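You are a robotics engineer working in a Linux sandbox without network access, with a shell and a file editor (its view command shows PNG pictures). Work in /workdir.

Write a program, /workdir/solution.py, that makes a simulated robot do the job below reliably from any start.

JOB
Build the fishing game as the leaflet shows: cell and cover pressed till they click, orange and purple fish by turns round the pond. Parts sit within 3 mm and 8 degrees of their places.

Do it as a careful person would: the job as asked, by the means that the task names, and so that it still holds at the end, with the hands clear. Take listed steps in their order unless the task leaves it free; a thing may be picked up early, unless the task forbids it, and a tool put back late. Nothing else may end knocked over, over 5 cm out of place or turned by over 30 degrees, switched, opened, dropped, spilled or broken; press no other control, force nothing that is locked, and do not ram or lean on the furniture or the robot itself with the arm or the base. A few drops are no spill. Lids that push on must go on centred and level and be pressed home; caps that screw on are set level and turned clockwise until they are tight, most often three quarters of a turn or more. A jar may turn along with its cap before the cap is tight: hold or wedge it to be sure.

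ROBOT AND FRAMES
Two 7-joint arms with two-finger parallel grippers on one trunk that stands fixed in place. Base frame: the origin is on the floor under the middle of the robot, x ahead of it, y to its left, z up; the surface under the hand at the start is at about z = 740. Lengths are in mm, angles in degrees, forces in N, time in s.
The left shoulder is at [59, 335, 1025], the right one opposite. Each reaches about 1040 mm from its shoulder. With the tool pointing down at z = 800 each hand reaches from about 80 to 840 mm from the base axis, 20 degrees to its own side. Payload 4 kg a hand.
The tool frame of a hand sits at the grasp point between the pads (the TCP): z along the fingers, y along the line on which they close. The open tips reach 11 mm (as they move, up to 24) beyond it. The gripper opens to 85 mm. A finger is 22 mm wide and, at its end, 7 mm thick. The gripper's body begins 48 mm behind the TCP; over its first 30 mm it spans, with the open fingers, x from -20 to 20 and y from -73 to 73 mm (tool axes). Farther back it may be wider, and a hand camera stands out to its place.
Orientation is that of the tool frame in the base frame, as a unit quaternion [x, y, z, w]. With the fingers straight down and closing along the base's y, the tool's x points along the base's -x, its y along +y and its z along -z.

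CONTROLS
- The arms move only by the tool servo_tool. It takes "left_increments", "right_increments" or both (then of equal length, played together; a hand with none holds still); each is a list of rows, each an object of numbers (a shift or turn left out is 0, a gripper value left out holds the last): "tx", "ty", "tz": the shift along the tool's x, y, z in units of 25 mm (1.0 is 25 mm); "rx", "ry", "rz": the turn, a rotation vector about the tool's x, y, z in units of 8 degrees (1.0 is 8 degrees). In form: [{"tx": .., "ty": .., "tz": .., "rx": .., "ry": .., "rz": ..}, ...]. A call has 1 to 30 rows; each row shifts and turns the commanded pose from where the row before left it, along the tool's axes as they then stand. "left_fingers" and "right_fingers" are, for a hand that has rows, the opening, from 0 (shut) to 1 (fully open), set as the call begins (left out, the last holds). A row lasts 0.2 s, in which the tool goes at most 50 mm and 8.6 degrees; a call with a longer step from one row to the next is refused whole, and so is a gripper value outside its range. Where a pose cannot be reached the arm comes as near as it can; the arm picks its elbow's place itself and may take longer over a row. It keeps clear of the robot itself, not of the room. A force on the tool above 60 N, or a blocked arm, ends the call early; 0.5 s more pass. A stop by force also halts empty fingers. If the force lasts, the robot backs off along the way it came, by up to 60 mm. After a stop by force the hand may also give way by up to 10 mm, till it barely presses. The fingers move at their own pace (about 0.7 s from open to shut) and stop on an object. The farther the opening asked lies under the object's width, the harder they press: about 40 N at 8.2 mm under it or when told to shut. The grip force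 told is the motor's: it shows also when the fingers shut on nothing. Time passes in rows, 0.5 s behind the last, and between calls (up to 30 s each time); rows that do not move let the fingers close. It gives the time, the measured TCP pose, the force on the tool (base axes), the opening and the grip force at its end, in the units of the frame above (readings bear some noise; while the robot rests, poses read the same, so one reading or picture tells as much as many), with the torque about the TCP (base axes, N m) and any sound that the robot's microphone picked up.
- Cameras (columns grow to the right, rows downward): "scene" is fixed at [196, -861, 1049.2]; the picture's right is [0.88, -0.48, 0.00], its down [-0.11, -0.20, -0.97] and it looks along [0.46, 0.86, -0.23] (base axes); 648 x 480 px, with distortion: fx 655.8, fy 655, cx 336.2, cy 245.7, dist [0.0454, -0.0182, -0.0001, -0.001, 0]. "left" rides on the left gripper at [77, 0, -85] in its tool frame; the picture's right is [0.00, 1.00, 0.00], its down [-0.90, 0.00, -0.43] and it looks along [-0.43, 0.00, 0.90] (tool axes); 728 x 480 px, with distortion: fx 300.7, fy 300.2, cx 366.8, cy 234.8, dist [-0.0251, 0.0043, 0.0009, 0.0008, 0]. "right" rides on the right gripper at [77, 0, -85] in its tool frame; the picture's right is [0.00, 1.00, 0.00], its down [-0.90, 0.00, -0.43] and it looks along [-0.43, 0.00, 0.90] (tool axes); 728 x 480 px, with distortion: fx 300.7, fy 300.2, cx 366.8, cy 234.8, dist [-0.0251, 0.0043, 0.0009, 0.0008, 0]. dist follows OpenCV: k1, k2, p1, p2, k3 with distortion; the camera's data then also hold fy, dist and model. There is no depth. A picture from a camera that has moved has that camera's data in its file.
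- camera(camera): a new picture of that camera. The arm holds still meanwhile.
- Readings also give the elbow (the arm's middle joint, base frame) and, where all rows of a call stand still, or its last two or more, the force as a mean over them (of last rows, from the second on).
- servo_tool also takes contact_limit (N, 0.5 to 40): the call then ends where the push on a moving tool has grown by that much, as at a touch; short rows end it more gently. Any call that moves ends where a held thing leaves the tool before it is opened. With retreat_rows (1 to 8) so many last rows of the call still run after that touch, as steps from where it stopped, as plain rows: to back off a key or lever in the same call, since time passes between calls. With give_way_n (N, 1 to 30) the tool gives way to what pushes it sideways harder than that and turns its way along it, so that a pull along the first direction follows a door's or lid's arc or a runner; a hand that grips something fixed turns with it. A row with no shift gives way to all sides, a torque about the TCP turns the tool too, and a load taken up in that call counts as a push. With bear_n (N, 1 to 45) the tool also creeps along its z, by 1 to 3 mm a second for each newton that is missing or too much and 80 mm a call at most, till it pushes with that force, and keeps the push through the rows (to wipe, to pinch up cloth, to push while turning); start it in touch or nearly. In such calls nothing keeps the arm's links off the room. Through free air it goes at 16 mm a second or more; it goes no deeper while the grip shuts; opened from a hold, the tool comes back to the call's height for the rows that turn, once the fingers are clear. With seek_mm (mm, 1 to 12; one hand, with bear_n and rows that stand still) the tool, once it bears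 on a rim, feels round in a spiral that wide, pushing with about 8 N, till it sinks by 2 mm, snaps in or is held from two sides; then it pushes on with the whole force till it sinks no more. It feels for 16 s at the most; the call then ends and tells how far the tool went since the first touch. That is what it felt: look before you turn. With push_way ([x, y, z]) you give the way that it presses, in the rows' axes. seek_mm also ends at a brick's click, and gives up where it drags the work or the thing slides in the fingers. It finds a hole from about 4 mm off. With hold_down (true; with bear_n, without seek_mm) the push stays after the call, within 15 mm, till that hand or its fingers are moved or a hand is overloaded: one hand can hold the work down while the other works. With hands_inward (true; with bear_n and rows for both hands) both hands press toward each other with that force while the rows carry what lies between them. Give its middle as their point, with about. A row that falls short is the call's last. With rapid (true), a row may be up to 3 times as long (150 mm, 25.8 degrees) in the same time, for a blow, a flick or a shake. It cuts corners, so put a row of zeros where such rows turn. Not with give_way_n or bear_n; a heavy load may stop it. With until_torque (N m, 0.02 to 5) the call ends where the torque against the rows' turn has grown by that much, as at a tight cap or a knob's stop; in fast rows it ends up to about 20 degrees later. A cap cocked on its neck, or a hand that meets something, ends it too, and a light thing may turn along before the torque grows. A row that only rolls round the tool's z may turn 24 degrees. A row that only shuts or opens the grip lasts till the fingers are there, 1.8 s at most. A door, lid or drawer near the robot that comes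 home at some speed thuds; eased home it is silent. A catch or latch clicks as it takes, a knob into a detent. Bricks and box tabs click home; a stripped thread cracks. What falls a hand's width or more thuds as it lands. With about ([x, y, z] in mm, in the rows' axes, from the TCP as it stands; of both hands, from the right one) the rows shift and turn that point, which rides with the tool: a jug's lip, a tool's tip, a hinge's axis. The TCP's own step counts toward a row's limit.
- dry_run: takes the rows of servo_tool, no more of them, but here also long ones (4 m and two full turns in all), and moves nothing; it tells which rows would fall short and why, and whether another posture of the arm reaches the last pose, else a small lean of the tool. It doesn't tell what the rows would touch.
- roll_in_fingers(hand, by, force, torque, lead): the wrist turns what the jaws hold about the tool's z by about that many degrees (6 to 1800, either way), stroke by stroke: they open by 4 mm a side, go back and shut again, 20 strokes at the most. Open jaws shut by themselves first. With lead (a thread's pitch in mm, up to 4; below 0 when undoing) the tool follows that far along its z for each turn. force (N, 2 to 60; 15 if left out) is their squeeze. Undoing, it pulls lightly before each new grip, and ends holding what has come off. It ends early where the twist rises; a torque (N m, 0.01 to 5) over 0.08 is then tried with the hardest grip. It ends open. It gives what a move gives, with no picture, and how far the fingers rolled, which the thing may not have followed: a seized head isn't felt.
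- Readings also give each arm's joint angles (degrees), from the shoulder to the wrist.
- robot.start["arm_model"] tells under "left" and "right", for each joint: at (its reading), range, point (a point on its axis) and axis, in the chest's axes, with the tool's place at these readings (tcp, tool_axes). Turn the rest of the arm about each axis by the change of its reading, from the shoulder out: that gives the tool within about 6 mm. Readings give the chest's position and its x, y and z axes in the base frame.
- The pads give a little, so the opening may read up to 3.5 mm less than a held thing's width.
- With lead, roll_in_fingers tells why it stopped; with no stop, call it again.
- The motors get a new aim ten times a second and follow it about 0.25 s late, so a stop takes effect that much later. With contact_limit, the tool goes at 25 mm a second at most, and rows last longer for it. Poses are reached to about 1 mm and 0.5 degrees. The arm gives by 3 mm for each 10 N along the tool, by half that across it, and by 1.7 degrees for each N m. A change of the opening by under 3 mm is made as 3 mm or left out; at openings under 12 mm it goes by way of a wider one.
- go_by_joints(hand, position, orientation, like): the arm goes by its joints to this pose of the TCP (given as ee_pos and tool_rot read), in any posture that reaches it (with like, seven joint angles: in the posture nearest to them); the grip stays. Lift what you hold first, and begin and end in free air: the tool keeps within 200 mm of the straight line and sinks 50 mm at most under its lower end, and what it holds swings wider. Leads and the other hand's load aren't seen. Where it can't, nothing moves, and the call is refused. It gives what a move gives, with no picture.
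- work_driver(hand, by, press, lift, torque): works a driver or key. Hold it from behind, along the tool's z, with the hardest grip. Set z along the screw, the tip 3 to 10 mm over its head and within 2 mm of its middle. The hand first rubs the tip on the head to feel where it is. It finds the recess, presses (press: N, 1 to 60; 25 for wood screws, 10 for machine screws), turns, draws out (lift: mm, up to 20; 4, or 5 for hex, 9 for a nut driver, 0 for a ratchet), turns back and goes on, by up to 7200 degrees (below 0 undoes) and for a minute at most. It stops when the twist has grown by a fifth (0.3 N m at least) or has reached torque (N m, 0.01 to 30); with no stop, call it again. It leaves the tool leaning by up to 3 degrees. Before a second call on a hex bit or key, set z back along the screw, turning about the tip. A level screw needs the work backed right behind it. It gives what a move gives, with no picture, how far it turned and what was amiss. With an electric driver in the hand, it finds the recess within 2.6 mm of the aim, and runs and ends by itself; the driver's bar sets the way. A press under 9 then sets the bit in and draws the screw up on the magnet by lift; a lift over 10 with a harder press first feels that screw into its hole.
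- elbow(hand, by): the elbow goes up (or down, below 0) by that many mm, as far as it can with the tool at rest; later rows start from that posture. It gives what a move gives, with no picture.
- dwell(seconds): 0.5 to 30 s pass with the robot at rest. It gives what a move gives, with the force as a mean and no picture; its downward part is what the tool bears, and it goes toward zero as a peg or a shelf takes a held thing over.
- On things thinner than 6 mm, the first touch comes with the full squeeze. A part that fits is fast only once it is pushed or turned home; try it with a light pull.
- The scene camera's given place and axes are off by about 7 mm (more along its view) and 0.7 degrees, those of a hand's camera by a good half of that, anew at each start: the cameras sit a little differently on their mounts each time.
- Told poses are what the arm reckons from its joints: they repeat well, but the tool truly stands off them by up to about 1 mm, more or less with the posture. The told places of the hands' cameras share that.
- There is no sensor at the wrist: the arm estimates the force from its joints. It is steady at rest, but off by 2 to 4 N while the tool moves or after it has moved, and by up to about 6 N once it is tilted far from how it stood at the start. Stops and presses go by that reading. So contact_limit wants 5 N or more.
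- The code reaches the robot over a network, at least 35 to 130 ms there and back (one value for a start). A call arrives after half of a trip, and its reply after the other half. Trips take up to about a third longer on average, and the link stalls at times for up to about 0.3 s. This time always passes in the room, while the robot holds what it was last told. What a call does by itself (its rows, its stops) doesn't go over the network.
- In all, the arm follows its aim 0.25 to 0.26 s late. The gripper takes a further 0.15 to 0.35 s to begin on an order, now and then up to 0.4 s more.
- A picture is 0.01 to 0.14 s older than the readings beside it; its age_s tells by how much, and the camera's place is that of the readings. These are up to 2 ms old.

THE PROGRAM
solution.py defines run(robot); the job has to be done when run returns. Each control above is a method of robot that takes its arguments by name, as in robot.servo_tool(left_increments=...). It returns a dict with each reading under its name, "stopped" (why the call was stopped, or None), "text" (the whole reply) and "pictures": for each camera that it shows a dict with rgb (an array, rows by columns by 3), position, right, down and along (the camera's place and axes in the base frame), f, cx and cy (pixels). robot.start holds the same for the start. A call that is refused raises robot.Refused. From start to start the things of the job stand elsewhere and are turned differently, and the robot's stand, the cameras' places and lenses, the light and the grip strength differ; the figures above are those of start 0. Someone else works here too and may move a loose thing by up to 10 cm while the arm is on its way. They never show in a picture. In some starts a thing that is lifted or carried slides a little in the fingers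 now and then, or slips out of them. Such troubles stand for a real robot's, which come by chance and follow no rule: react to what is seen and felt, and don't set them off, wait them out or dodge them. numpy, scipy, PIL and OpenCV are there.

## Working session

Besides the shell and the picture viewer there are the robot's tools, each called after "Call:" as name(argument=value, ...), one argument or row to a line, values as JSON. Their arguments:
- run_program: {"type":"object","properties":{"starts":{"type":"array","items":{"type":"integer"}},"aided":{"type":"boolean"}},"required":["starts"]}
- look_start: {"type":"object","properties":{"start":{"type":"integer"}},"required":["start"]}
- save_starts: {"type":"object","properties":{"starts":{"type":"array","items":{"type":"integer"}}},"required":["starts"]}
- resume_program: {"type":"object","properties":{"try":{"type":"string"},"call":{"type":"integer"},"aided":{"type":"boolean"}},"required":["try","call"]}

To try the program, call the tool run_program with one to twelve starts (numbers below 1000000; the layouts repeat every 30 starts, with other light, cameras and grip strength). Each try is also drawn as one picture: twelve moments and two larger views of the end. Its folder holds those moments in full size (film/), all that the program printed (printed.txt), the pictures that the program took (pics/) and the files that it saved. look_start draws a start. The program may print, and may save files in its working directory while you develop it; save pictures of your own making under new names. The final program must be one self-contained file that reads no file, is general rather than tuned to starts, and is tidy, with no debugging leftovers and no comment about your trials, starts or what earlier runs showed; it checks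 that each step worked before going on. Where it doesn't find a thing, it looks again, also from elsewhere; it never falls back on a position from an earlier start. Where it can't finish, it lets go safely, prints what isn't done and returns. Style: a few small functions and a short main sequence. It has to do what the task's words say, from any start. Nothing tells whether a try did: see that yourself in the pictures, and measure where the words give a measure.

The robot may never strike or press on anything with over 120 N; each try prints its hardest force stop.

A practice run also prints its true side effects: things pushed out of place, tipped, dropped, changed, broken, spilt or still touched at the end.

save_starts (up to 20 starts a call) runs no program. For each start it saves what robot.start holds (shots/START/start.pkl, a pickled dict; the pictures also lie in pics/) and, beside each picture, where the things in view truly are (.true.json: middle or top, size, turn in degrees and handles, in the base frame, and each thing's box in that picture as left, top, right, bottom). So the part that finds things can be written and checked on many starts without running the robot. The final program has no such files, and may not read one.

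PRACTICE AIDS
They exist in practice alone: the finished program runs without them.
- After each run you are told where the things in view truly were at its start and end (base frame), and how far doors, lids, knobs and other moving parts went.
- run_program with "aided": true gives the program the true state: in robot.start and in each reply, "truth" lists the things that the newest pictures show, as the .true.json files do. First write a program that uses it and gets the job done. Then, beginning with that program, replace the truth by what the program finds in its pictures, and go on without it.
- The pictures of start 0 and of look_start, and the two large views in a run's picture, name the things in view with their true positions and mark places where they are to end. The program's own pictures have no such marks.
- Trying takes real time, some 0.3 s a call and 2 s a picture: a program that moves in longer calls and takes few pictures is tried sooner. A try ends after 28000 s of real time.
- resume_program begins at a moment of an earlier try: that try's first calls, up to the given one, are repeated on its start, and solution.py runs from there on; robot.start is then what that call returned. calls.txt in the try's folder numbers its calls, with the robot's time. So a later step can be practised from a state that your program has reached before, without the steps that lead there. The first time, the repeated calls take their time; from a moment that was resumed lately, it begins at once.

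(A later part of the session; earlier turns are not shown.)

```bash
cd /workdir/dev; cat p1_geometry.py p2_parts.py
```

```text
"""Builds the fishing game with the right arm, guided by the camera on its hand.

Every part has a small model of its outline. The model is fitted to the edges in
a picture to find the part on the table, in the fingers and in its seat.
Poses are 4 x 4 matrices; lengths are in mm and angles in degrees.
"""
from collections import Counter
from contextlib import suppress
from dataclasses import dataclass, replace
from functools import cached_property

import cv2
import numpy as np
from numpy.linalg import inv, norm
from scipy.ndimage import (distance_transform_edt, gaussian_filter, gaussian_gradient_magnitude,
                           map_coordinates, maximum_filter)
from scipy.spatial import ConvexHull
from scipy.spatial.transform import Rotation

TABLE = 740.0


# ---------------------------------------------------------------- geometry

def shift(x=0.0, y=0.0, z=0.0):
    pose = np.eye(4)
    pose[:3, 3] = x, y, z
    return pose


def turn(x=0.0, y=0.0, z=0.0):
    pose = np.eye(4)
    pose[:3, :3] = Rotation.from_rotvec([x, y, z], degrees=True).as_matrix()
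    return pose


def twist(step):
    return shift(*step[:3]) @ turn(*step[3:6])


def rotation_of(pose):
    return Rotation.from_matrix(pose[:3, :3]).as_rotvec(degrees=True)


def apply(pose, points):
    return np.asarray(points, float) @ pose[:3, :3].T + pose[:3, 3]


def about(axes, motion):
    """The motion, carried out about the given axes."""
    return axes @ motion @ inv(axes)


def apart(pose, other):
    return norm(pose[:2, 3] - other[:2, 3])


def tilt_of(pose):
    return np.degrees(np.arccos(pose[..., 2, 2].clip(-1, 1)))


def yaw_of(pose):
    """Heading of a pose, taken from its y axis, which stays level when a tool leans."""
    return np.degrees(np.arctan2(-pose[..., 0, 1], pose[..., 1, 1]))


def wrap(angle, period=360.0):
    return (angle + period / 2) % period - period / 2


def pointing_down(yaw=0.0, lean=0.0):
    return turn(z=yaw) @ turn(y=180 - lean)


class Solid:
    """The convex hull of some points."""

    def __init__(self, *points):
        self.points = np.vstack(points)

    @cached_property
    def planes(self):
        return np.unique(ConvexHull(self.points).equations.round(4), axis=0)

    def depth(self, points):
        return -(points @ self.planes[:, :3].T + self.planes[:, 3]).max(axis=1)

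    def blocks(self, eye, points, margin, reach=1.0):
        """Which sight lines from the eye to the points (or reach times as far) meet it."""
        normals, offsets = self.planes[:, :3], self.planes[:, 3] - margin
        rate = (points - eye) @ normals.T + 1e-9
        at = -(normals @ eye + offsets) / rate
        enter = np.where(rate < 0, at, 0).max(axis=1, initial=0)
        return enter < np.where(rate > 0, at, reach).min(axis=1, initial=reach)


def box(xs, ys, zs):
    return np.stack(np.meshgrid(xs, ys, zs, indexing='ij'), axis=-1).reshape(-1, 3).astype(float)


def rings(*profile, at=(0, 0), sides=36):
    """Points of a round body about z, from its (radius, height) pairs."""
    a = np.linspace(0, 2 * np.pi, sides, endpoint=False)
    return np.vstack([np.c_[at[0] + r * np.cos(a), at[1] + r * np.sin(a), np.full(sides, z)] for r, z in profile])


def rod(radius, x0, x1, height):
    """Points of a round body along x at that height, flat where it would be taller than twice that."""
    z, y, x = rings((radius, x0), (radius, x1)).T
    return np.c_[x, y, height + z.clip(-height, height)]


# ---------------------------------------------------------------- the gripper

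def tip_reach(gap):
    """How far the fingertips stand beyond the TCP: they swing on links as they close."""
    return np.sqrt(57.5 ** 2 - (gap / 2 - 5.7) ** 2) - 33.6


def finger_solids(gap):
    half, tip = gap / 2, tip_reach(gap)
    solids = [Solid(box((-32, 32), (-35, 35), (-80, -62)))]
    for side in (1, -1):
        def block(x, y0, y1, z0, z1):
            return box((-x, 0, x), (side * y0, side * y1), (z0, z1))
        solids += [Solid(block(11, half, half + 7, tip - 40, tip - 2)),
                   Solid(block(8, half, half + 11, tip - 38, tip - 6), block(14, half, half + 22, tip - 55, tip - 36)),
                   Solid(block(20, half, half + 34, tip - 60, tip - 40), block(20, 2, 70, -80, -75))]
    return solids


def pad_faces(gap):
    """The light sides of the two finger pads that face the camera."""
    half, tip = gap / 2, tip_reach(gap)
    faces = [Solid(box([11.25], (side * (half + 1.5), side * (half + 6.55)), (tip - 37.35, tip - 3.3)))
             for side in (1, -1)]
    return Part('pads', [], [('any', faces)])


def grips_at(width, tips, yaws):
    """The width and the tool's poses of grips from above, with the fingertips at that place."""
    return width, np.array([shift(*tips) @ shift(z=8 * abs(np.sin(np.radians(lean)))) @ pointing_down(yaw, lean)
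                            @ shift(z=-tip_reach(width)) for yaw in yaws for lean in range(-30, 31, 2)])


def holds_across(width, middle, yaws=(0,), roll=0):
    """The width and the tool's poses of grips from every side, closing on a line through that place."""
    return width, np.array([shift(*middle) @ turn(x=roll) @ pointing_down(yaw, lean) @ shift(z=depth - tip_reach(width))
                            for depth in (5, 2.5) for yaw in yaws for lean in range(0, 360, 5)])


# ---------------------------------------------------------------- the parts

@dataclass(eq=False)
class Part:
    name: str
    solids: list                # what it hides from the camera, and where the fingers can't be
    outlines: list              # (picture channel, solids whose joint outline stands out in it)
    patches: list = None        # (channel, middle, radius) of the patches by which it is first spotted
    hues: tuple = None          # range of the hue inside its first outline, unless it is grey or white
    in_hand: list = None        # its outlines between the fingers, if they are others
    period: float = 360.0       # its outline is the same again after this turn about z
    topples: int = 40           # by how much it may lie tilted
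    twins: tuple = (np.eye(4),)     # turns that make no difference to the game
    grips: tuple = None         # by which it can be seated
    holds: tuple = ()           # by which it can only be set down anew
    seat: np.ndarray = None     # its pose on what carries it
    entry: float = 0.0          # height over the seat at which it can first touch
    proud: float = 0.0          # height over the seat at which it rests until it is pressed
    button: np.ndarray = None   # pose of the shut fingertips that press it home

    @cached_property
    def points(self):
        return np.vstack([solid.points for _, solids in self.outlines for solid in solids])

    @cached_property
    def middle(self):
        return (self.points.min(axis=0) + self.points.max(axis=0)) / 2

    @cached_property
    def size(self):
        return np.ptp(self.points, axis=0).max()


ALL_ROUND = range(0, 360, 15)
HOLES = [turn(z=angle) @ shift(44) for angle in range(0, 360, 60)]


def make_tub():
    solids = [Solid(rings((70.3, 0), (70.3, 19.2), sides=96)), Solid(box((60, 129.95), (-43, 43), (0, 13.3))),
              Solid(box((55, 70.5), (-43, 43), (0, 19.2)))]
    return Part('tub', [], [('green', solids)], [('green', (12, 0, 10), 75)], (105, 160), topples=0)


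def make_walls():
    pond = [apply(turn(z=angle), box((63.5, 70.5), (-10, 10), (0, 19.2))) for angle in ALL_ROUND]
    sides = [box((60, 130), ys, (0, 13.3)) for ys in ((-43, -36), (36, 43))] + [box((123, 130), (-43, 43), (0, 13.3))]
    floors = [rings((70, 0), (70, 3)), box((60, 130), (-43, 43), (0, 6)), rings((6, 0), (6, 30))]
    return Part('walls', [Solid(points) for points in pond + sides + floors], [])


def make_motor():
    cap, can = Solid(rod(9.7, -12.3, -8.05, 7.5)), Solid(rod(9.7, -8.05, 12.3, 7.5))
    worm, top = Solid(rod(2.9, 20.1, 34.55, 7.5)), Solid(box((-8.05, 12.3), (-6.55, 6.55), [15]))
    return Part('motor', [cap, can, worm], [('any', [can]), ('dark', [cap]), ('any', [top]), ('light', [worm])],
                [('dark', (-10, 0, 9), 6), ('light', (27, 0, 8), 5)],
                grips=grips_at(24.5, (0, 0, 10.8), (90, -90)), holds=[holds_across(19.4, (1, 0, 7.5), (0, 180))],
                seat=shift(94.85, -24.7, 6.4) @ turn(z=90), entry=9)


def make_gear():
    solids = [Solid(rings((12, 0), (12, 5))), Solid(rings((5, 5), (5, 14)))]
    faces = [Solid(rings((12.45, z))) for z in (5.05, -0.05)]
    bores = [Solid(rings((2.25, z))) for z in (14, 0)]
    outlines = [('light', faces), ('dark', bores), ('any', [Solid(rings((5, 14)))])]
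    in_hand = [('light', [Solid(rings((13.1, 0), (13.1, 5)))]), ('dark', bores)]
    return Part('gear', solids, outlines, [('light', (0, 0, 6), 12)], in_hand=in_hand, period=0, topples=180,
                twins=[turn(z=angle) for angle in range(0, 360, 6)],
                grips=grips_at(10, (0, 2, 8.7), (90, -90)), holds=[holds_across(24.5, (0, 0, 3))],
                seat=shift(79, 0, 11.5), entry=11)


def make_cell():
    red, bare = Solid(rod(7.05, -25, 12.85, 7)), Solid(rod(7.05, 12.85, 24, 7))
    return Part('cell', [red, bare], [('red', [red]), ('any', [bare])], [('red', (-6, 0, 7), 13)], (-15, 12),
                twins=[about(shift(z=7), turn(x=angle)) for angle in range(-90, 91, 5)],
                grips=grips_at(14, (0, 0, 5), (0, 180)),
                holds=[*(holds_across(14, (x, 0, 7), (0, 180)) for x in (-16, 0, 16)),
                       *(grips_at(50, (0, y, 4), (90, -90)) for y in (-7, 0, 7))],
                seat=shift(117.05, 2, 6.7) @ turn(z=90), entry=11, proud=4.2, button=shift(z=14) @ pointing_down())


def make_disc():
    plate, knob = Solid(rings((66.1, 0), (66.1, 5.6), sides=96)), Solid(rings((10.9, 5), (10.9, 25.5), (9.5, 27.5)))
    holes = [Solid(rings((9.1, 5.6), at=hole[:2, 3])) for hole in HOLES]
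    return Part('disc', [plate, knob], [('blue', [plate]), ('unlit', holes)], [('blue', (0, 0, 6), 66)], (185, 220),
                period=60, grips=grips_at(22, (0, 0, 11), ALL_ROUND), seat=shift(z=12), entry=18)


def make_cover():
    shell = Solid(box((-29.35, 29.35), (-42.75, 42.75), (2.9, 18.4)))
    switch = Solid(box((8.1, 20.1), (-11.9, 11.9), [18.4]))
    return Part('cover', [shell], [('yellow', [shell]), ('dark', [switch])], [('yellow', (0, 0, 12), 40)], (35, 65),
                grips=grips_at(58.7, (0, 0, 11.5), (90, -90)),
                holds=[holds_across(58.7, (0, y, 14), (90, -90)) for y in (-25, 25)],
                seat=shift(100.6, 0, 11), entry=7, proud=1.2, button=shift(-4, 0, 18.4) @ pointing_down(90))


def make_fish(colour, channel, hues):
    body = Solid(rings((10.2, 10), (11.6, 12.5), (11.85, 15), (11.85, 19), (11.75, 22), (11.15, 26), (9.95, 31)))
    foot = Solid(rings((6.3, 0), (8, 3), (8.75, 6), (8.75, 11)))
    outlines = [(channel, [body, foot]), ('any', [Solid(rings((8.8, 31)))])]
    return Part(colour + ' fish', [body, foot], outlines, [(channel, (0, 0, 17), 12)], hues,
                in_hand=outlines[:1], period=0, topples=180, grips=grips_at(23.5, (0, 0, 16), ALL_ROUND),
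                holds=[holds_across(23.5, (0, 0, 18), ALL_ROUND), holds_across(31, (0, 0, 15.5), roll=90)],
                seat=shift(z=-6.7), entry=12)


TUB, WALLS = make_tub(), make_walls()
MOTOR, GEAR, CELL, DISC, COVER = make_motor(), make_gear(), make_cell(), make_disc(), make_cover()
FISH = ORANGE, PURPLE = make_fish('orange', 'red', (13, 34)), make_fish('purple', 'purple', (250, 325))
```

```bash
cd /workdir/dev; cat p6_build.py
```

```text
# ---------------------------------------------------------------- the bench

WORK_AREA = (260, 820), (-660, 250)
NEAR_SIDE = 765             # farther ahead, where the leaflet stands, only a clear sighting is followed up
LOOKOUTS = [(570, -330, 0), (620, 10, 30), (450, -130, 0), (700, -200, 0), (600, -470, -30), (500, 130, 30),
            (600, -300, 70), (620, 0, -40)]     # x and y of the spot looked at, and the tool's yaw


@dataclass
class Load:
    part: Part
    pose: np.ndarray            # in the hand
    width: float


class Bench:
    """The hand, and what it has seen of the table and the game so far."""

    def __init__(self, hand):
        self.hand, self.table, self.lookouts = hand, TABLE, list(LOOKOUTS)
        self.tub = None
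        self.spot = None        # a bare place on the table
        self.fitted = []        # (part, its pose on the tub)
        self.load = None
        self.last = None        # where the part in work was last, on the tub's axes
        self.misses = 0         # close looks in a row that have shown nothing
        self.blocked = []       # the tool's poses in which taking it has failed

    def others(self):
        """The known (part, pose) that can hide another."""
        known = [(part, self.tub @ seat) for part, seat in self.fitted]
        return known + ([(self.load.part, self.hand.pose @ self.load.pose)] if self.load else [])

    def go(self, goal, gap=None):
        """Travels with the fingers, and what they hold, above all parts on the table."""
        hanging = 28
        for tool in (self.hand.pose, goal) if self.load else ():
            hanging = max(hanging, tool[2, 3] - apply(tool @ self.load.pose, self.load.part.points)[:, 2].min())
        self.hand.travel(goal, self.table + 48 + hanging, gap)

    def look(self, target, distance, yaw, lean=0.0):
        self.go(viewpoint(np.asarray(target, float), distance, yaw, lean), None if self.load else 85)
        return self.hand.shoot()


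def survey(bench, part, lookout):
    """The (quality, pose) at which a part that is not yet fitted shows from a lookout, in the order of taking."""
    shot = bench.look((*lookout[:2], bench.table), 300, lookout[2])
    found = [(quality, pose) for quality, pose in scan(shot, part, WORK_AREA, bench.table, bench.others())
             if all(other is not part or apart(pose, place) > 18 for other, place in bench.others())]
    if part not in FISH:
        return found
    # A fish that lies on the game comes first, then the farthest, which leaves the arm the least choice.
    found = [(quality + (apart(pose, bench.tub) < 80), pose @ turn(z=bearing(pose[:3, 3]) + 180 - yaw_of(pose)))
             for quality, pose in found]
    return sorted(found, key=lambda entry: (entry[0] < 1, -stretch(entry[1] @ pointing_down())))


def sightings(bench, part):
    """Yields the poses at which the part may lie: where it was last, where it shows clearly, and then the rest."""
    if bench.last is not None and part is not TUB:
        yield bench.tub @ bench.last
    doubtful = []
    for lookout in list(bench.lookouts):
        for quality, pose in survey(bench, part, lookout):
            if quality > 0.4:
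                bench.lookouts.sort(key=lambda other: other != lookout)
                yield pose
            elif pose[0, 3] < NEAR_SIDE:
                doubtful.append((quality, pose))
    yield from (pose for _, pose in distinct(doubtful)[:8])


def two_views(bench, part, pose):
    """Close pictures from two sides: of a fish, from the side of its eyes; after a miss, from other sides."""
    middle = apply(pose, part.middle)
    side = wrap(yaw_of(pose) + 180 - bearing(middle)).clip(-99, 99) if part in FISH else 0
    yaws = bearing(middle) + wrap(side + 55 * bench.misses, 200) + np.array([-45, 45])
    yaws = yaws[np.argsort(abs(yaws - heading(bench.hand.pose)))]
    return [bench.look(middle, 170 + 0.2 * part.size, yaw, 15 if part in FISH else 5) for yaw in yaws]


def find(bench, part):
    """The part's pose, measured from close by."""
    for guess in sightings(bench, part):
        shots = two_views(bench, part, guess)
        quality, pose = measure(shots, part, guess, bench.table, bench.others())
        if part is not TUB and apart(guess, bench.tub @ shift(30)) < 110:
            track_tub(bench, shots, [(part, pose)])
        bench.misses = 0 if quality > 0.45 else bench.misses + 1
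        if not bench.misses:
            return pose
    raise Trouble(f'the {part.name} is nowhere to be seen')


def track_tub(bench, shots, others=()):
    """Updates the tub's pose from new pictures; if it is not where it was, looks for it and ends the step."""
    pose, support = locate(shots, TUB, bench.tub, others=[*bench.others(), *others])
    bench.tub = pose if support > 0.6 else find(bench, TUB)
    if support <= 0.6:
        raise TubMoved('the tub has moved')


def find_spot(bench):
    bench.spot = bare_spot(bench.look((480, -220, bench.table), 330, 0), bench.table)


def calibrate(bench):
    """Measures the camera's mount, the table's height and the tub's pose together."""
    hand, tub = bench.hand, find(bench, TUB)
    shots = [bench.look(apply(tub, (35, 0, 10)), 200, yaw, lean) for yaw, lean in ((-45, 0), (45, 25), (135, 0))]
    pads = pad_faces(hand.gap)

    def scene(x):
        mount, pose = hand.mount @ twist(x[:6]), tub @ twist([*x[6:9], 0, 0, x[9]])
        return ([(shot, TUB, inv(shot.tool @ mount) @ pose, [(shot.fingers, inv(mount))]) for shot in shots]
                + [(shot, pads, inv(mount), []) for shot in shots])

    x, counts = fit(scene, [*MOUNT_SPREAD, 5, 5, 5, 5], (8, 5, 3, 2, 2))
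    if any(on_edge < 0.6 * in_view for (on_edge, in_view), in counts[:len(shots)]):
        raise Trouble('the views of the tub do not agree')
    hand.mount, bench.tub = hand.mount @ twist(x[:6]), tub @ twist([*x[6:9], 0, 0, x[9]])
    bench.table = bench.tub[2, 3]
    find_spot(bench)
    return True


# ---------------------------------------------------------------- choosing a grip

def crowding(bench, tools, width, obstacles):
    """How deep the fingers, open or shut, would stand in the table or in any (part, pose on the tub) at each pose."""
    tips = [solid for gap in (width, width + 5) for solid in finger_solids(gap)[1::3]]
    corners = np.vstack([solid.points for solid in finger_solids(width + 10) + tips])
    points = corners @ tools[:, :3, :3].transpose(0, 2, 1) + tools[:, None, :3, 3]
    depth = bench.table + 2 - points[..., 2]
    near = (depth > -40) & (norm(points - apply(bench.tub, (30, 0, 0)), axis=-1) < 120)
    for part, seat in obstacles:
        local = apply(inv(bench.tub @ seat), points[near])
        depth[near] = np.max([depth[near], *(solid.depth(local) + 2 for solid in part.solids)], axis=0)
    return depth.max(axis=1, initial=0)


def effort(bench, tools, width, obstacles=()):
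    """The cost of the tool's poses. Only on the bare spot is there room to lean far."""
    cost = strain(tools, np.where(norm(tools[:, :2, 3] - bench.spot[:2, 3], axis=1) < 60, 50, 35))
    cost[cost < 1000] += 15 * crowding(bench, tools[cost < 1000], width, obstacles).clip(0, 5) ** 2
    return cost


def plan(bench, part, pose, families, goals):
    """Chooses among the grips and the (extra cost, pose) to bring the part to; gives the cost, goal and grip.

    The grip is told as the part's pose, the tool's pose on it, and the width.
    """
    options = [(np.inf, None, None)]
    for width, grips in families:
        poses = np.repeat(pose @ np.array(part.twins), len(grips), axis=0)
        grips = np.tile(grips, (len(part.twins), 1, 1))
        taking = effort(bench, poses @ grips, width, [(WALLS, np.eye(4)), *bench.fitted])
        for tool in bench.blocked:
            taking += 150 * (norm(((poses @ grips - tool) * (25, 25, 25, 1))[:, :3], axis=(1, 2)) < 18)
        poses, grips, taking = (each[taking < 1000] for each in (poses, grips, taking))
        for extra, goal in goals if len(grips) else ():
            cost = taking + effort(bench, goal @ grips, width) + extra
            options.append((cost.min(), goal, (poses[cost.argmin()], grips[cost.argmin()], width)))
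    return min(options, key=lambda option: option[0])


def resting(bench, part, attitude):
    """The part's pose when it lies on the bare spot in that attitude."""
    pose = bench.spot @ attitude @ inv(shift(*part.middle))
    return shift(z=bench.table - apply(pose, part.points)[:, 2].min()) @ pose


def stopovers(bench, part):
    """(extra cost, pose) on the bare spot: upright, or else lying across the arm's way, to be stood up next."""
    goals = [(100, turn(z=yaw)) for yaw in ALL_ROUND]
    if not part.period:
        goals += [(200 + 2 * tilt, turn(z=bearing(bench.spot[:3, 3]) + side) @ turn(y=tilt) @ turn(z=spin))
                  for tilt in (90, 130) for side in (90, -90) for spin in ALL_ROUND]
    return [(extra, resting(bench, part, attitude)) for extra, attitude in goals]


# ---------------------------------------------------------------- taking and fitting

def pick(bench, part, pose, grip, width):
    hand = bench.hand
    bench.go(pose @ grip @ shift(z=apply(inv(grip), part.points)[:, 2].min() - tip_reach(width) - 14), width + 10)
    hand.set_gap(width + 10)
    spread = (5, 5, 0.1, 0.05, 0.05, 5 if part.period or tilt_of(pose) > 45 else 0.05)
    axes = shift(*apply(pose, part.middle))
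    seen, support = locate([hand.shoot()], part, pose, spread, bench.others(), (4, 3, 2, 2), axes)
    goal = seen @ grip
    bench.blocked.append(goal)
    if support < 0.4:
        raise Trouble(f'the {part.name} is no longer where it was')
    if not hand.move(goal @ shift(z=-7), pace=5, contact_limit=8):
        hand.move(goal, pace=3, contact_limit=8)
    if norm((goal - hand.pose)[:3, 3]) > 3.5:
        raise Trouble(f'the fingers did not get down to the {part.name}')
    hand.set_gap(width - 9)
    held = inv(hand.pose) @ seen
    bench.load = Load(part, shift(y=-apply(held @ grip, (0, 0, tip_reach(width)))[1]) @ held, width)
    if abs(hand.gap - width) > 2.5:
        let_go(bench)
        raise Trouble(f'the fingers did not close on the {part.name}')
    bench.blocked.clear()
    if hand.move(shift(z=15) @ hand.pose, pace=5):
        raise Trouble(f'the {part.name} did not come along')


def track_load(bench, shot):
    """Updates the held part's pose in the hand; tells whether it was seen there."""
    load = bench.load
    support, pose = in_fingers(shot, load.part, shot.tool @ load.pose, load.width)
    if support > 0.55:
        load.pose = inv(shot.tool) @ pose
    return support > 0.55


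def aim(bench, seat):
    """Brings the held part over its seat on the tub, and sights both; gives the tool's pose that seats it."""
    load = bench.load
    for _ in range(4):
        before = bench.tub @ seat @ inv(load.pose)
        bench.go(shift(z=load.part.entry + 14) @ before)
        shot = bench.hand.shoot()
        if not track_load(bench, shot):
            raise Trouble(f'the {load.part.name} has slipped')
        with suppress(TubMoved):
            track_tub(bench, [shot])
            if apart(shot.tool, goal := bench.tub @ seat @ inv(load.pose)) < 3:
                return goal
    raise Trouble(f'the {load.part.name} could not be brought over its seat')


def insert(bench, seat):
    """Lowers the held part into its seat, feeling round about where it meets a rim, and lets go."""
    part, hand = bench.load.part, bench.hand
    for x, y in ((0, 0), (0, 0), (1, 0), (-1, 0), (0, 1), (0, -1), (2, 0), (-2, 0)):
        goal = aim(bench, seat)
        goal = shift(*apply(turn(z=yaw_of(goal)), (x, y, 0))) @ goal
        hand.move(shift(z=part.entry + 7) @ goal, pace=4, rest=1, contact_limit=8)
        hand.move(shift(z=part.entry + 2) @ goal, pace=3, rest=1, contact_limit=8)
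        hand.move(shift(z=-3) @ goal, pace=1.5, contact_limit=6)
        if hand.pose[2, 3] - goal[2, 3] < part.proud + 2.5:
            return let_go(bench)
    raise Trouble(f'the {part.name} does not go into its seat')


def set_down(bench, pose):
    """Lowers the held part to that pose on the table, and lets go."""
    hand, load = bench.hand, bench.load
    bench.go(shift(z=25) @ pose @ inv(load.pose))
    track_load(bench, hand.shoot())
    if not hand.move(shift(z=8) @ pose @ inv(load.pose), pace=4, rest=1, contact_limit=8):
        hand.move(shift(z=-8) @ pose @ inv(load.pose), pace=1.5, contact_limit=6)
    let_go(bench)


def let_go(bench):
    hand = bench.hand
    hand.set_gap(hand.gap + 6)
    bench.last, bench.load = inv(bench.tub) @ hand.pose @ bench.load.pose, None
    hand.move(hand.pose @ shift(z=-25), pace=8)


def carry(bench, part, pose, seats):
    """Takes the part to one of the seats; where no grip serves both ends, it is set down anew instead."""
    cost, goal, grip = plan(bench, part, pose, [part.grips], [(0, bench.tub @ seat) for seat in seats])
    at_spot = norm(apply(pose, part.middle)[:2] - bench.spot[:2, 3]) < 40
    if cost < (1000 if at_spot else 100):
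        seat = inv(bench.tub) @ goal
        pick(bench, part, *grip)
        return insert(bench, seat)
    if not at_spot:
        find_spot(bench)
    cost, goal, grip = plan(bench, part, pose, [part.grips, *part.holds], stopovers(bench, part))
    if cost >= 1000:
        bench.blocked.clear()
        raise Trouble(f'there is no way to take the {part.name}')
    pick(bench, part, *grip)
    set_down(bench, goal)


def press(bench, part, seat):
    """Presses a part with the shut fingertips, harder and harder until it clicks."""
    hand, button = bench.hand, seat @ part.button @ shift(z=-tip_reach(0))
    bench.go(shift(z=part.proud + 12) @ bench.tub @ button, 0)
    hand.set_gap(0)
    track_tub(bench, [hand.shoot()], [(part, bench.tub @ seat)])
    hand.move(shift(z=part.proud + 4) @ bench.tub @ button, pace=3, rest=1)
    hand.move(bench.tub @ button, pace=2, contact_limit=6)
    for force in (12, 22, 32, 42):
        if not hand.clicked:
            hand.servo([{}] * 7, bear_n=force)
    hand.move(shift(z=25) @ hand.pose, pace=10)


def sits_in(bench, part, pose, seat):
    """Whether a part lies true in its seat, or as high over it as it does before it is pressed."""
    for twin in part.twins:
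        off = inv(bench.tub @ seat) @ pose @ twin
        x, y, z = apply(off, part.middle) - part.middle
        if np.hypot(x, y) < 2.2 and abs(z) < 2 + part.proud * (not bench.hand.clicked) and norm(rotation_of(off)) < 6:
            return True
    return False


def advance(bench, part, seats):
    """Looks how the part lies and does the next thing that it needs; tells whether it is fitted."""
    pose = find(bench, part)
    if part is DISC:    # any of its holes may face the motor: the nearest will do
        pose = pose @ turn(z=60 * round((yaw_of(bench.tub) - yaw_of(pose)) / 60))
    bench.last = inv(bench.tub) @ pose
    seat = next((seat for seat in seats if sits_in(bench, part, pose, seat)), None)
    if seat is None:
        bench.hand.clicked = False
        carry(bench, part, pose, seats)
    elif part.proud and not bench.hand.clicked:
        press(bench, part, seat)
    else:
        bench.fitted.append((part, seat))
        return True


def empty_hand(bench):
    """After trouble: notes where a part has left the fingers, or sets it down if they still hold it."""
    hand, load = bench.hand, bench.load
    hand.move(shift(z=20) @ hand.pose, pace=8, rest=3)
    if load and hand.gap > load.width - 6:
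        set_down(bench, resting(bench, load.part, turn(*rotation_of(hand.pose @ load.pose))))
    elif load:
        pose = levelled(load.part, hand.pose @ load.pose)
        bench.last, bench.load = inv(bench.tub) @ shift(z=bench.table - pose[2, 3]) @ pose, None


def persist(bench, step, *arguments):
    """Repeats a step until it tells that it is done, recovering from trouble on the way."""
    trouble = None
    for _ in range(16):
        try:
            if trouble:
                empty_hand(bench)
                bench.hand.flip_wrist()
            trouble = None
            if step(bench, *arguments):
                return
        except Trouble as error:
            trouble = error
            print(f'Trying again: {trouble}.')
    raise trouble or Trouble('a part does not go home')


# ---------------------------------------------------------------- the job

STEPS = [(part, [part.seat]) for part in (MOTOR, GEAR, CELL, DISC, COVER)]
STEPS += [(fish, [DISC.seat @ hole @ fish.seat for hole in HOLES[first::2]])
          for first, fish in enumerate(FISH) for _ in range(3)]


def get_ready(bench):
    """Parks the left hand out of the way, and makes the right one ready to look about."""
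    bench.hand.mount = mount_from_pads(bench.hand.shoot())
    Hand(bench.hand.robot, 'left').move(shift(380, 420, 1080) @ pointing_down(-20))
    bench.hand.flip_wrist()


def install(bench, part, seats, last=None):
    """Fits the part to one of the seats that are still free."""
    taken = [seat for other, seat in bench.fitted if other is part]
    bench.last, bench.blocked, bench.hand.clicked = last, [], False
    persist(bench, advance, part, [seat for seat in seats if all(apart(seat, other) > 1 for other in taken)])


def recheck_fish(bench):
    """Looks at each fish once more, and sets it right if it was nudged while the others were fitted."""
    for fish, seat in [(part, seat) for part, seat in bench.fitted if part in FISH]:
        bench.fitted = [(part, other) for part, other in bench.fitted if other is not seat]
        install(bench, fish, [seat], last=seat)


def stand_clear(bench):
    empty_hand(bench)
    return not bench.hand.move(raised(bench.hand.pose, bench.table + 170))


def run(robot):
    bench = Bench(Hand(robot, 'right'))
    try:
        get_ready(bench)
        persist(bench, calibrate)
        for part, seats in STEPS:
            install(bench, part, seats)
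        recheck_fish(bench)
        print('The game is built.')
    except (Trouble, robot.Refused) as reason:
        missing = Counter(part.name for part, _ in STEPS) - Counter(part.name for part, _ in bench.fitted)
        print(f'Stopped: {reason}. Not fitted: {", ".join(missing.elements())}.')
    with suppress(Trouble, robot.Refused):
        persist(bench, stand_clear)
```

```bash
cd /workdir/dev; cat p3_vision.py p4_hand.py
```

```text
# ---------------------------------------------------------------- seeing

NOMINAL_MOUNT = shift(77, 0, -85) @ turn(y=-25.5) @ turn(z=90)
COLOURS = ('green', 'blue', 'yellow', 'red', 'purple')
LEVEL = (20, 20, 0.3, 0.05, 0.05, 20)   # how far a fitted pose may spread: three shifts, three turns
UPRIGHT = (20, 20, 5, 0.05, 0.05, 20)
FREE = (10, 10, 10, 5, 5, 10)


class Shot:
    """One picture of the hand's camera, without lens distortion, and the tool's pose at that time."""

    def __init__(self, picture, tool, gap, mount):
        self.tool, self.gap, self.mount = tool, gap, mount
        self.focal = np.array([picture['f'], picture.get('fy', picture['f'])])
        self.centre = np.array([picture['cx'], picture['cy']])
        matrix = np.array([[self.focal[0], 0, self.centre[0]], [0, self.focal[1], self.centre[1]], [0, 0, 1]])
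        self.rgb = cv2.undistort(picture['rgb'], matrix, np.array(picture.get('dist', np.zeros(5))))
        r, g, b = cv2.GaussianBlur(self.rgb.astype(np.float32), (0, 0), 0.7).transpose(2, 0, 1)
        grey = (r + g + b) / 3
        self.channels = {'green': g - (r + b) / 2, 'blue': b - (r + g) / 2, 'purple': (r + b) / 2 - g,
                         'yellow': (g - b) / 1.5, 'red': (r - g) / 1.5, 'unlit': -b, 'dark': -grey, 'any': grey,
                         'light': gaussian_filter(np.minimum(r, b), 1.2),
                         'pale': (np.minimum(np.minimum(r, g), b) + 1) / (np.maximum(np.maximum(r, g), b) + 1)}
        self.hue = cv2.cvtColor(np.dstack([r, g, b]), cv2.COLOR_RGB2HSV)[..., 0]
        self.fingers = finger_solids(gap)

    @property
    def camera(self):
        return self.tool @ self.mount

    def project(self, view, points):
        seen = apply(view, points)
        return seen[..., :2] / seen[..., 2:].clip(1) * self.focal + self.centre

    def blockers(self, others):
        """The solids of the fingers and of the other (part, pose), each with its pose before the camera."""
        return [(self.fingers, inv(self.mount))] + [(part.solids, inv(self.camera) @ pose) for part, pose in others]

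    def sees(self, pixels, others):
        """Which pixels lie in the picture and show neither the fingers nor the other (part, pose)."""
        hidden = np.zeros(self.rgb.shape[:2], np.uint8)
        for solids, view in self.blockers(others):
            for solid in solids:
                cv2.fillConvexPoly(hidden, cv2.convexHull(self.project(view, solid.points).astype(np.int32)), 1)
        hidden = cv2.dilate(hidden, np.ones((7, 7)))
        return map_coordinates(hidden, [pixels[..., 1], pixels[..., 0]], order=0, cval=1) == 0

    def read(self, channel, pixels):
        return map_coordinates(self.channels[channel], [pixels[..., 1], pixels[..., 0]], order=1, mode='nearest')


def trace(shot, solid, view):
    """Points along a solid's outline in the picture, with their outward normals there."""
    pixels = shot.project(view, solid.points)
    first = cv2.convexHull(pixels.astype(np.float32), returnPoints=False).ravel()
    last = np.roll(first, -1)
    run = pixels[last] - pixels[first]
    length = norm(run, axis=1) + 1e-9
    ends = length.cumsum()
    along = np.arange(0.5, ends[-1], np.clip(ends[-1] / 150, 1.5, 5))
    k = np.searchsorted(ends, along)
    back = ((ends[k] - along) / length[k])[:, None]
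    return solid.points[first[k]] * back + solid.points[last[k]] * (1 - back), run[k, ::-1] * (1, -1) / length[k, None]


def visible_outline(shot, part, solids, view, blockers):
    """The traced points that neither the part itself nor the blockers (solids, view) hide."""
    eye, found = inv(view)[:3, 3], []
    for solid in solids:
        points, normals = trace(shot, solid, view)
        hidden = (abs(shot.project(view, points) - shot.centre) > shot.centre - 12).any(axis=1)
        for other in part.solids:
            hidden |= other.blocks(eye, points, -0.3)
        for other in solids:
            if other is not solid and np.ptp(other.points, axis=0).all():
                hidden |= other.blocks(eye, points, -0.1, reach=3)
        for others, their_view in blockers:
            for other in others:
                hidden |= other.blocks(inv(their_view)[:3, 3], apply(inv(their_view) @ view, points), 1.2)
        found.append(np.c_[points, normals][~hidden])
    return np.hsplit(np.vstack(found), [3])


def nearest_edges(shot, channel, pixels, normals, reach):
    """Looks along each normal for the channel's edge; gives its pixel, and whether there is one."""
    steps = np.arange(-reach - 1, reach + 1.1, 0.5)
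    line = pixels[:, None] + steps[:, None] * normals[:, None]
    profile = shot.read(channel, line)
    if channel in COLOURS and reach > 3:    # from afar, shading inside the part must not count as an edge
        profile *= 100 / (shot.read('any', line) + 10)
    drop, steps = profile[:, :-2] - profile[:, 2:], steps[1:-1]
    drop = abs(drop) if channel == 'any' else drop
    before, peak, after, steps = drop[:, :-2], drop[:, 1:-1], drop[:, 2:], steps[1:-1]
    strength = peak * (peak > 3.5) * (peak >= before) * (peak >= after) * (1 - 0.3 * (steps / reach) ** 2)
    offsets = steps + 0.25 * (before - after) / np.minimum(before - 2 * peak + after, -1e-9)
    offset = np.take_along_axis(offsets, strength.argmax(axis=1)[:, None], axis=1)
    return pixels + offset * normals, strength.any(axis=1)


def fit(scene, spread, reaches):
    """Finds the unknowns that lay outlines on edges, given how far each may spread from 0.

    scene(unknowns) lists (shot, part, view, blockers). Gives the unknowns, and for each
    entry of the scene its outlines' counts of points on an edge and points in view.
    """
    spread, x = np.array(spread, float), np.zeros(len(spread))
    for reach in reaches:
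        matches = []
        for entry, (shot, part, view, blockers) in enumerate(scene(x)):
            for channel, solids in part.outlines:
                points, normals = visible_outline(shot, part, solids, view, blockers)
                edges, found = nearest_edges(shot, channel, shot.project(view, points), normals, reach)
                matches.append((entry, points[found], edges[found], normals[found], len(found)))

        def misses(x):
            entries = scene(x)
            return [((entries[i][0].project(entries[i][2], points) - edges) * normals).sum(axis=1)
                    for i, points, edges, normals, _ in matches]

        miss = np.concatenate(misses(x))
        slope = np.stack([(np.concatenate(misses(x + 0.01 * e)) - miss) / 0.01 for e in np.eye(len(x))], axis=1)
        step = np.zeros(len(x))
        for _ in range(6):
            weighted = slope.T / (1 + ((miss + slope @ step) / max(0.5, reach / 5)) ** 2)
            step = -np.linalg.solve(weighted @ slope + np.diag(spread ** -2), weighted @ miss + x / spread ** 2)
        x = x + step
    counts = [[] for _ in scene(x)]
    for (entry, *_, in_view), miss in zip(matches, misses(x)):
        counts[entry].append(((abs(miss) < 1.2).sum(), in_view))
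    return x, [np.array(c) for c in counts]


def locate(shots, part, guess, spread=LEVEL, others=(), reaches=(8, 5, 3, 2, 2), axes=None):
    """Refines a part's pose; also gives the least share of its outline that lies on edges in any shot.

    others lists the (part, pose) that may hide it. The spread counts along the part's axes, or the given ones.
    """
    axes = guess @ shift(*part.middle) if axes is None else axes
    views = [(shot, inv(shot.camera), shot.blockers(others)) for shot in shots]

    def moved(x):
        return about(axes, twist(x)) @ guess

    x, counts = fit(lambda x: [(shot, part, view @ moved(x), hiding) for shot, view, hiding in views], spread, reaches)
    return moved(x), min(on_edge.sum() / max(in_view.sum(), 30) for on_edge, in_view in map(np.transpose, counts))


def colour_share(shot, part, pose, others=()):
    """How much of a strip just inside the part's outline has its colour."""
    view = inv(shot.camera) @ pose
    points, normals = visible_outline(shot, part, part.outlines[0][1], view, shot.blockers(others))
    columns, rows = (shot.project(view, points) - 2.5 * normals).round().astype(int).T
    right = shot.channels['pale'][rows, columns] > 0.75
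    if part.hues:
        right = ~right & ((shot.hue[rows, columns] - part.hues[0]) % 360 < part.hues[1] - part.hues[0])
    return right.sum() / max(len(right), 10)


def facing(shots, fish, others=()):
    """A fish's pose, turned so that its x axis points midway between its eyes."""
    angles = np.arange(0, 360, 2)
    outward = rings((1, 0), sides=len(angles))
    evidence = np.zeros(len(angles))
    for shot in shots:
        view = inv(shot.camera) @ fish
        for height in (18.5, 19.5, 20.5, 21.5):
            points = 12 * outward + (0, 0, height)
            sight = inv(view)[:3, 3] - points
            weight = ((sight * outward).sum(axis=1) / norm(sight, axis=1) - 0.2).clip(0)
            for solids, their_view in shot.blockers(others):
                for solid in solids:
                    weight *= ~solid.blocks(inv(their_view)[:3, 3], apply(inv(their_view) @ view, points), 1)
            evidence += weight * (shot.read('pale', shot.project(view, points)) - 0.62).clip(-0.15, 0.15)
    eyes = abs(abs(wrap(angles[:, None] - angles)) - 38) <= 14
    return fish @ turn(z=angles[gaussian_filter(eyes @ evidence, 2, mode='wrap').argmax()])


# ---------------------------------------------------------------- moving

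SHOULDER = np.array([59, -335, 1025])
REACH = 700                 # from the shoulder to the wrist, at ease
YAW_RANGE = (-135, 205)     # of the tool, with the wrist flipped


class Trouble(Exception):
    """A step went wrong in a way that looking again may mend."""


class TubMoved(Trouble):
    """The tub was found again at another place."""


def heading(pose):
    """The tool's yaw, counted through the range that the wrist can turn."""
    return wrap(yaw_of(pose) - np.mean(YAW_RANGE)) + np.mean(YAW_RANGE)


def bearing(place):
    return np.degrees(np.arctan2(place[1] - SHOULDER[1], place[0] - SHOULDER[0]))


def stretch(tool):
    return norm((tool @ (0, 0, -310, 1))[..., :3] - SHOULDER, axis=-1)


def strain(tools, most_lean=35):
    """How awkward the tool's poses are; 1000 or more where the arm can't take them."""
    way = bearing(tools[..., :3, 3].T)
    twisted, leaning, beyond = abs(heading(tools) - way - 10), tilt_of(tools @ turn(y=180)), stretch(tools) - REACH
    outward = tools[..., 0, 2] * np.cos(np.radians(way)) + tools[..., 1, 2] * np.sin(np.radians(way))
    unfit = (twisted > 150) | (leaning > most_lean) | (beyond > 22) | (abs(outward - 0.08) > 0.5)
    return 0.03 * twisted + leaning + 0.01 * leaning ** 2 + beyond.clip(0) + 1000 * unfit


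def viewpoint(target, distance, yaw=0.0, lean=0.0):
    """The tool's pose from which the camera sees the target, tipped toward the shoulder as far as needed."""
    way = bearing(target)
    for tip in range(0, 45, 2):
        attitude = turn(z=way) @ turn(y=-tip) @ turn(z=yaw - way) @ pointing_down(0, lean)
        tool = shift(*(target - apply(attitude @ NOMINAL_MOUNT, (0, 0, distance)))) @ attitude
        if stretch(tool) < REACH:
            break
    return tool


def raised(pose, height):
    return shift(z=max(0, height - pose[2, 3])) @ pose


def rows_along(path, pace):
    rows = []
    for start, end in zip(path, path[1:]):
        way = inv(start) @ end
        spin = rotation_of(way)
        count = int(max(norm(way[:3, 3]) / pace, norm(spin) / 7)) + 1
        for i in range(count):
            step = np.r_[turn(*(-spin * i / count))[:3, :3] @ way[:3, 3] / 25, spin / 8] / count
            rows.append(dict(zip(('tx', 'ty', 'tz', 'rx', 'ry', 'rz'), step.tolist())))
    return rows


class Hand:
    def __init__(self, robot, side):
        self.robot, self.side = robot, side
        self.mount, self.clicked = NOMINAL_MOUNT, False
        self.note(robot.start)

    def note(self, reply):
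        self.reply = reply
        self.pose = shift(*reply[self.side + '_ee_pos'])
        self.pose[:3, :3] = Rotation.from_quat(reply[self.side + '_tool_rot']).as_matrix()
        self.gap = reply[self.side + '_finger_gap']
        self.clicked |= any(sound in str(reply.get('heard')) for sound in ('snap', 'click'))
        return reply['stopped']

    def servo(self, rows, gap=None, **options):
        """Plays the rows; gives why they stopped early, if they did."""
        if gap is not None:
            options[self.side + '_fingers'] = float(np.clip(gap / 85, 0, 1))
        for first in range(0, len(rows), 30):
            stopped = self.note(self.robot.servo_tool(**{self.side + '_increments': rows[first:first + 30]}, **options))
            if stopped:
                return stopped

    def move(self, *path, gap=None, pace=30.0, rest=0, **options):
        return self.servo(rows_along([self.pose, *path], pace) + [{}] * rest, gap, **options)

    def travel(self, goal, height, gap=None):
        """Goes up to that height, across the way that the wrist can turn, and down."""
        path = [goal]
        swing = heading(goal) - heading(self.pose)
        if apart(goal, self.pose) > 12 or norm(rotation_of(inv(self.pose) @ goal)) > 15:
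            up, over = raised(self.pose, height), raised(goal, height)
            midway = shift(*(up + over)[:3, 3] / 2) @ pointing_down(heading(up) + swing / 2)
            path = [up, midway, over, goal] if abs(swing) > 150 else [up, over, goal]
        stopped = self.move(*path, gap=gap, rest=2)
        if stopped:
            raise Trouble(stopped)

    def set_gap(self, gap):
        self.servo([{}] * 5, gap)

    def flip_wrist(self):
        """Bends the wrist the other way, in which the camera can turn far to both sides."""
        for x, y in ((560, -300), (600, -300), (520, -250), (560, -200)) * 3:
            if self.reply[self.side + '_joint angles'][5] < 0:
                return
            self.move(raised(self.pose, 950), shift(x, y, 1050) @ pointing_down())
            with suppress(self.robot.Refused):
                self.note(self.robot.go_by_joints(hand=self.side, position=[x, y, 1050], orientation=[0, 1, 0, 0],
                                                  like=[-24, 45, -50, 75, -135, -75, -30]))
        raise Trouble('the wrist does not flip')

    def shoot(self):
        picture = self.robot.camera(camera=self.side)['pictures'][self.side]
        axes = np.c_[picture['right'], picture['down'], picture['along']]
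        self.pose[:3, :3] = Rotation.from_matrix(axes @ NOMINAL_MOUNT[:3, :3].T).as_matrix()
        return Shot(picture, self.pose.copy(), self.gap, self.mount)
```

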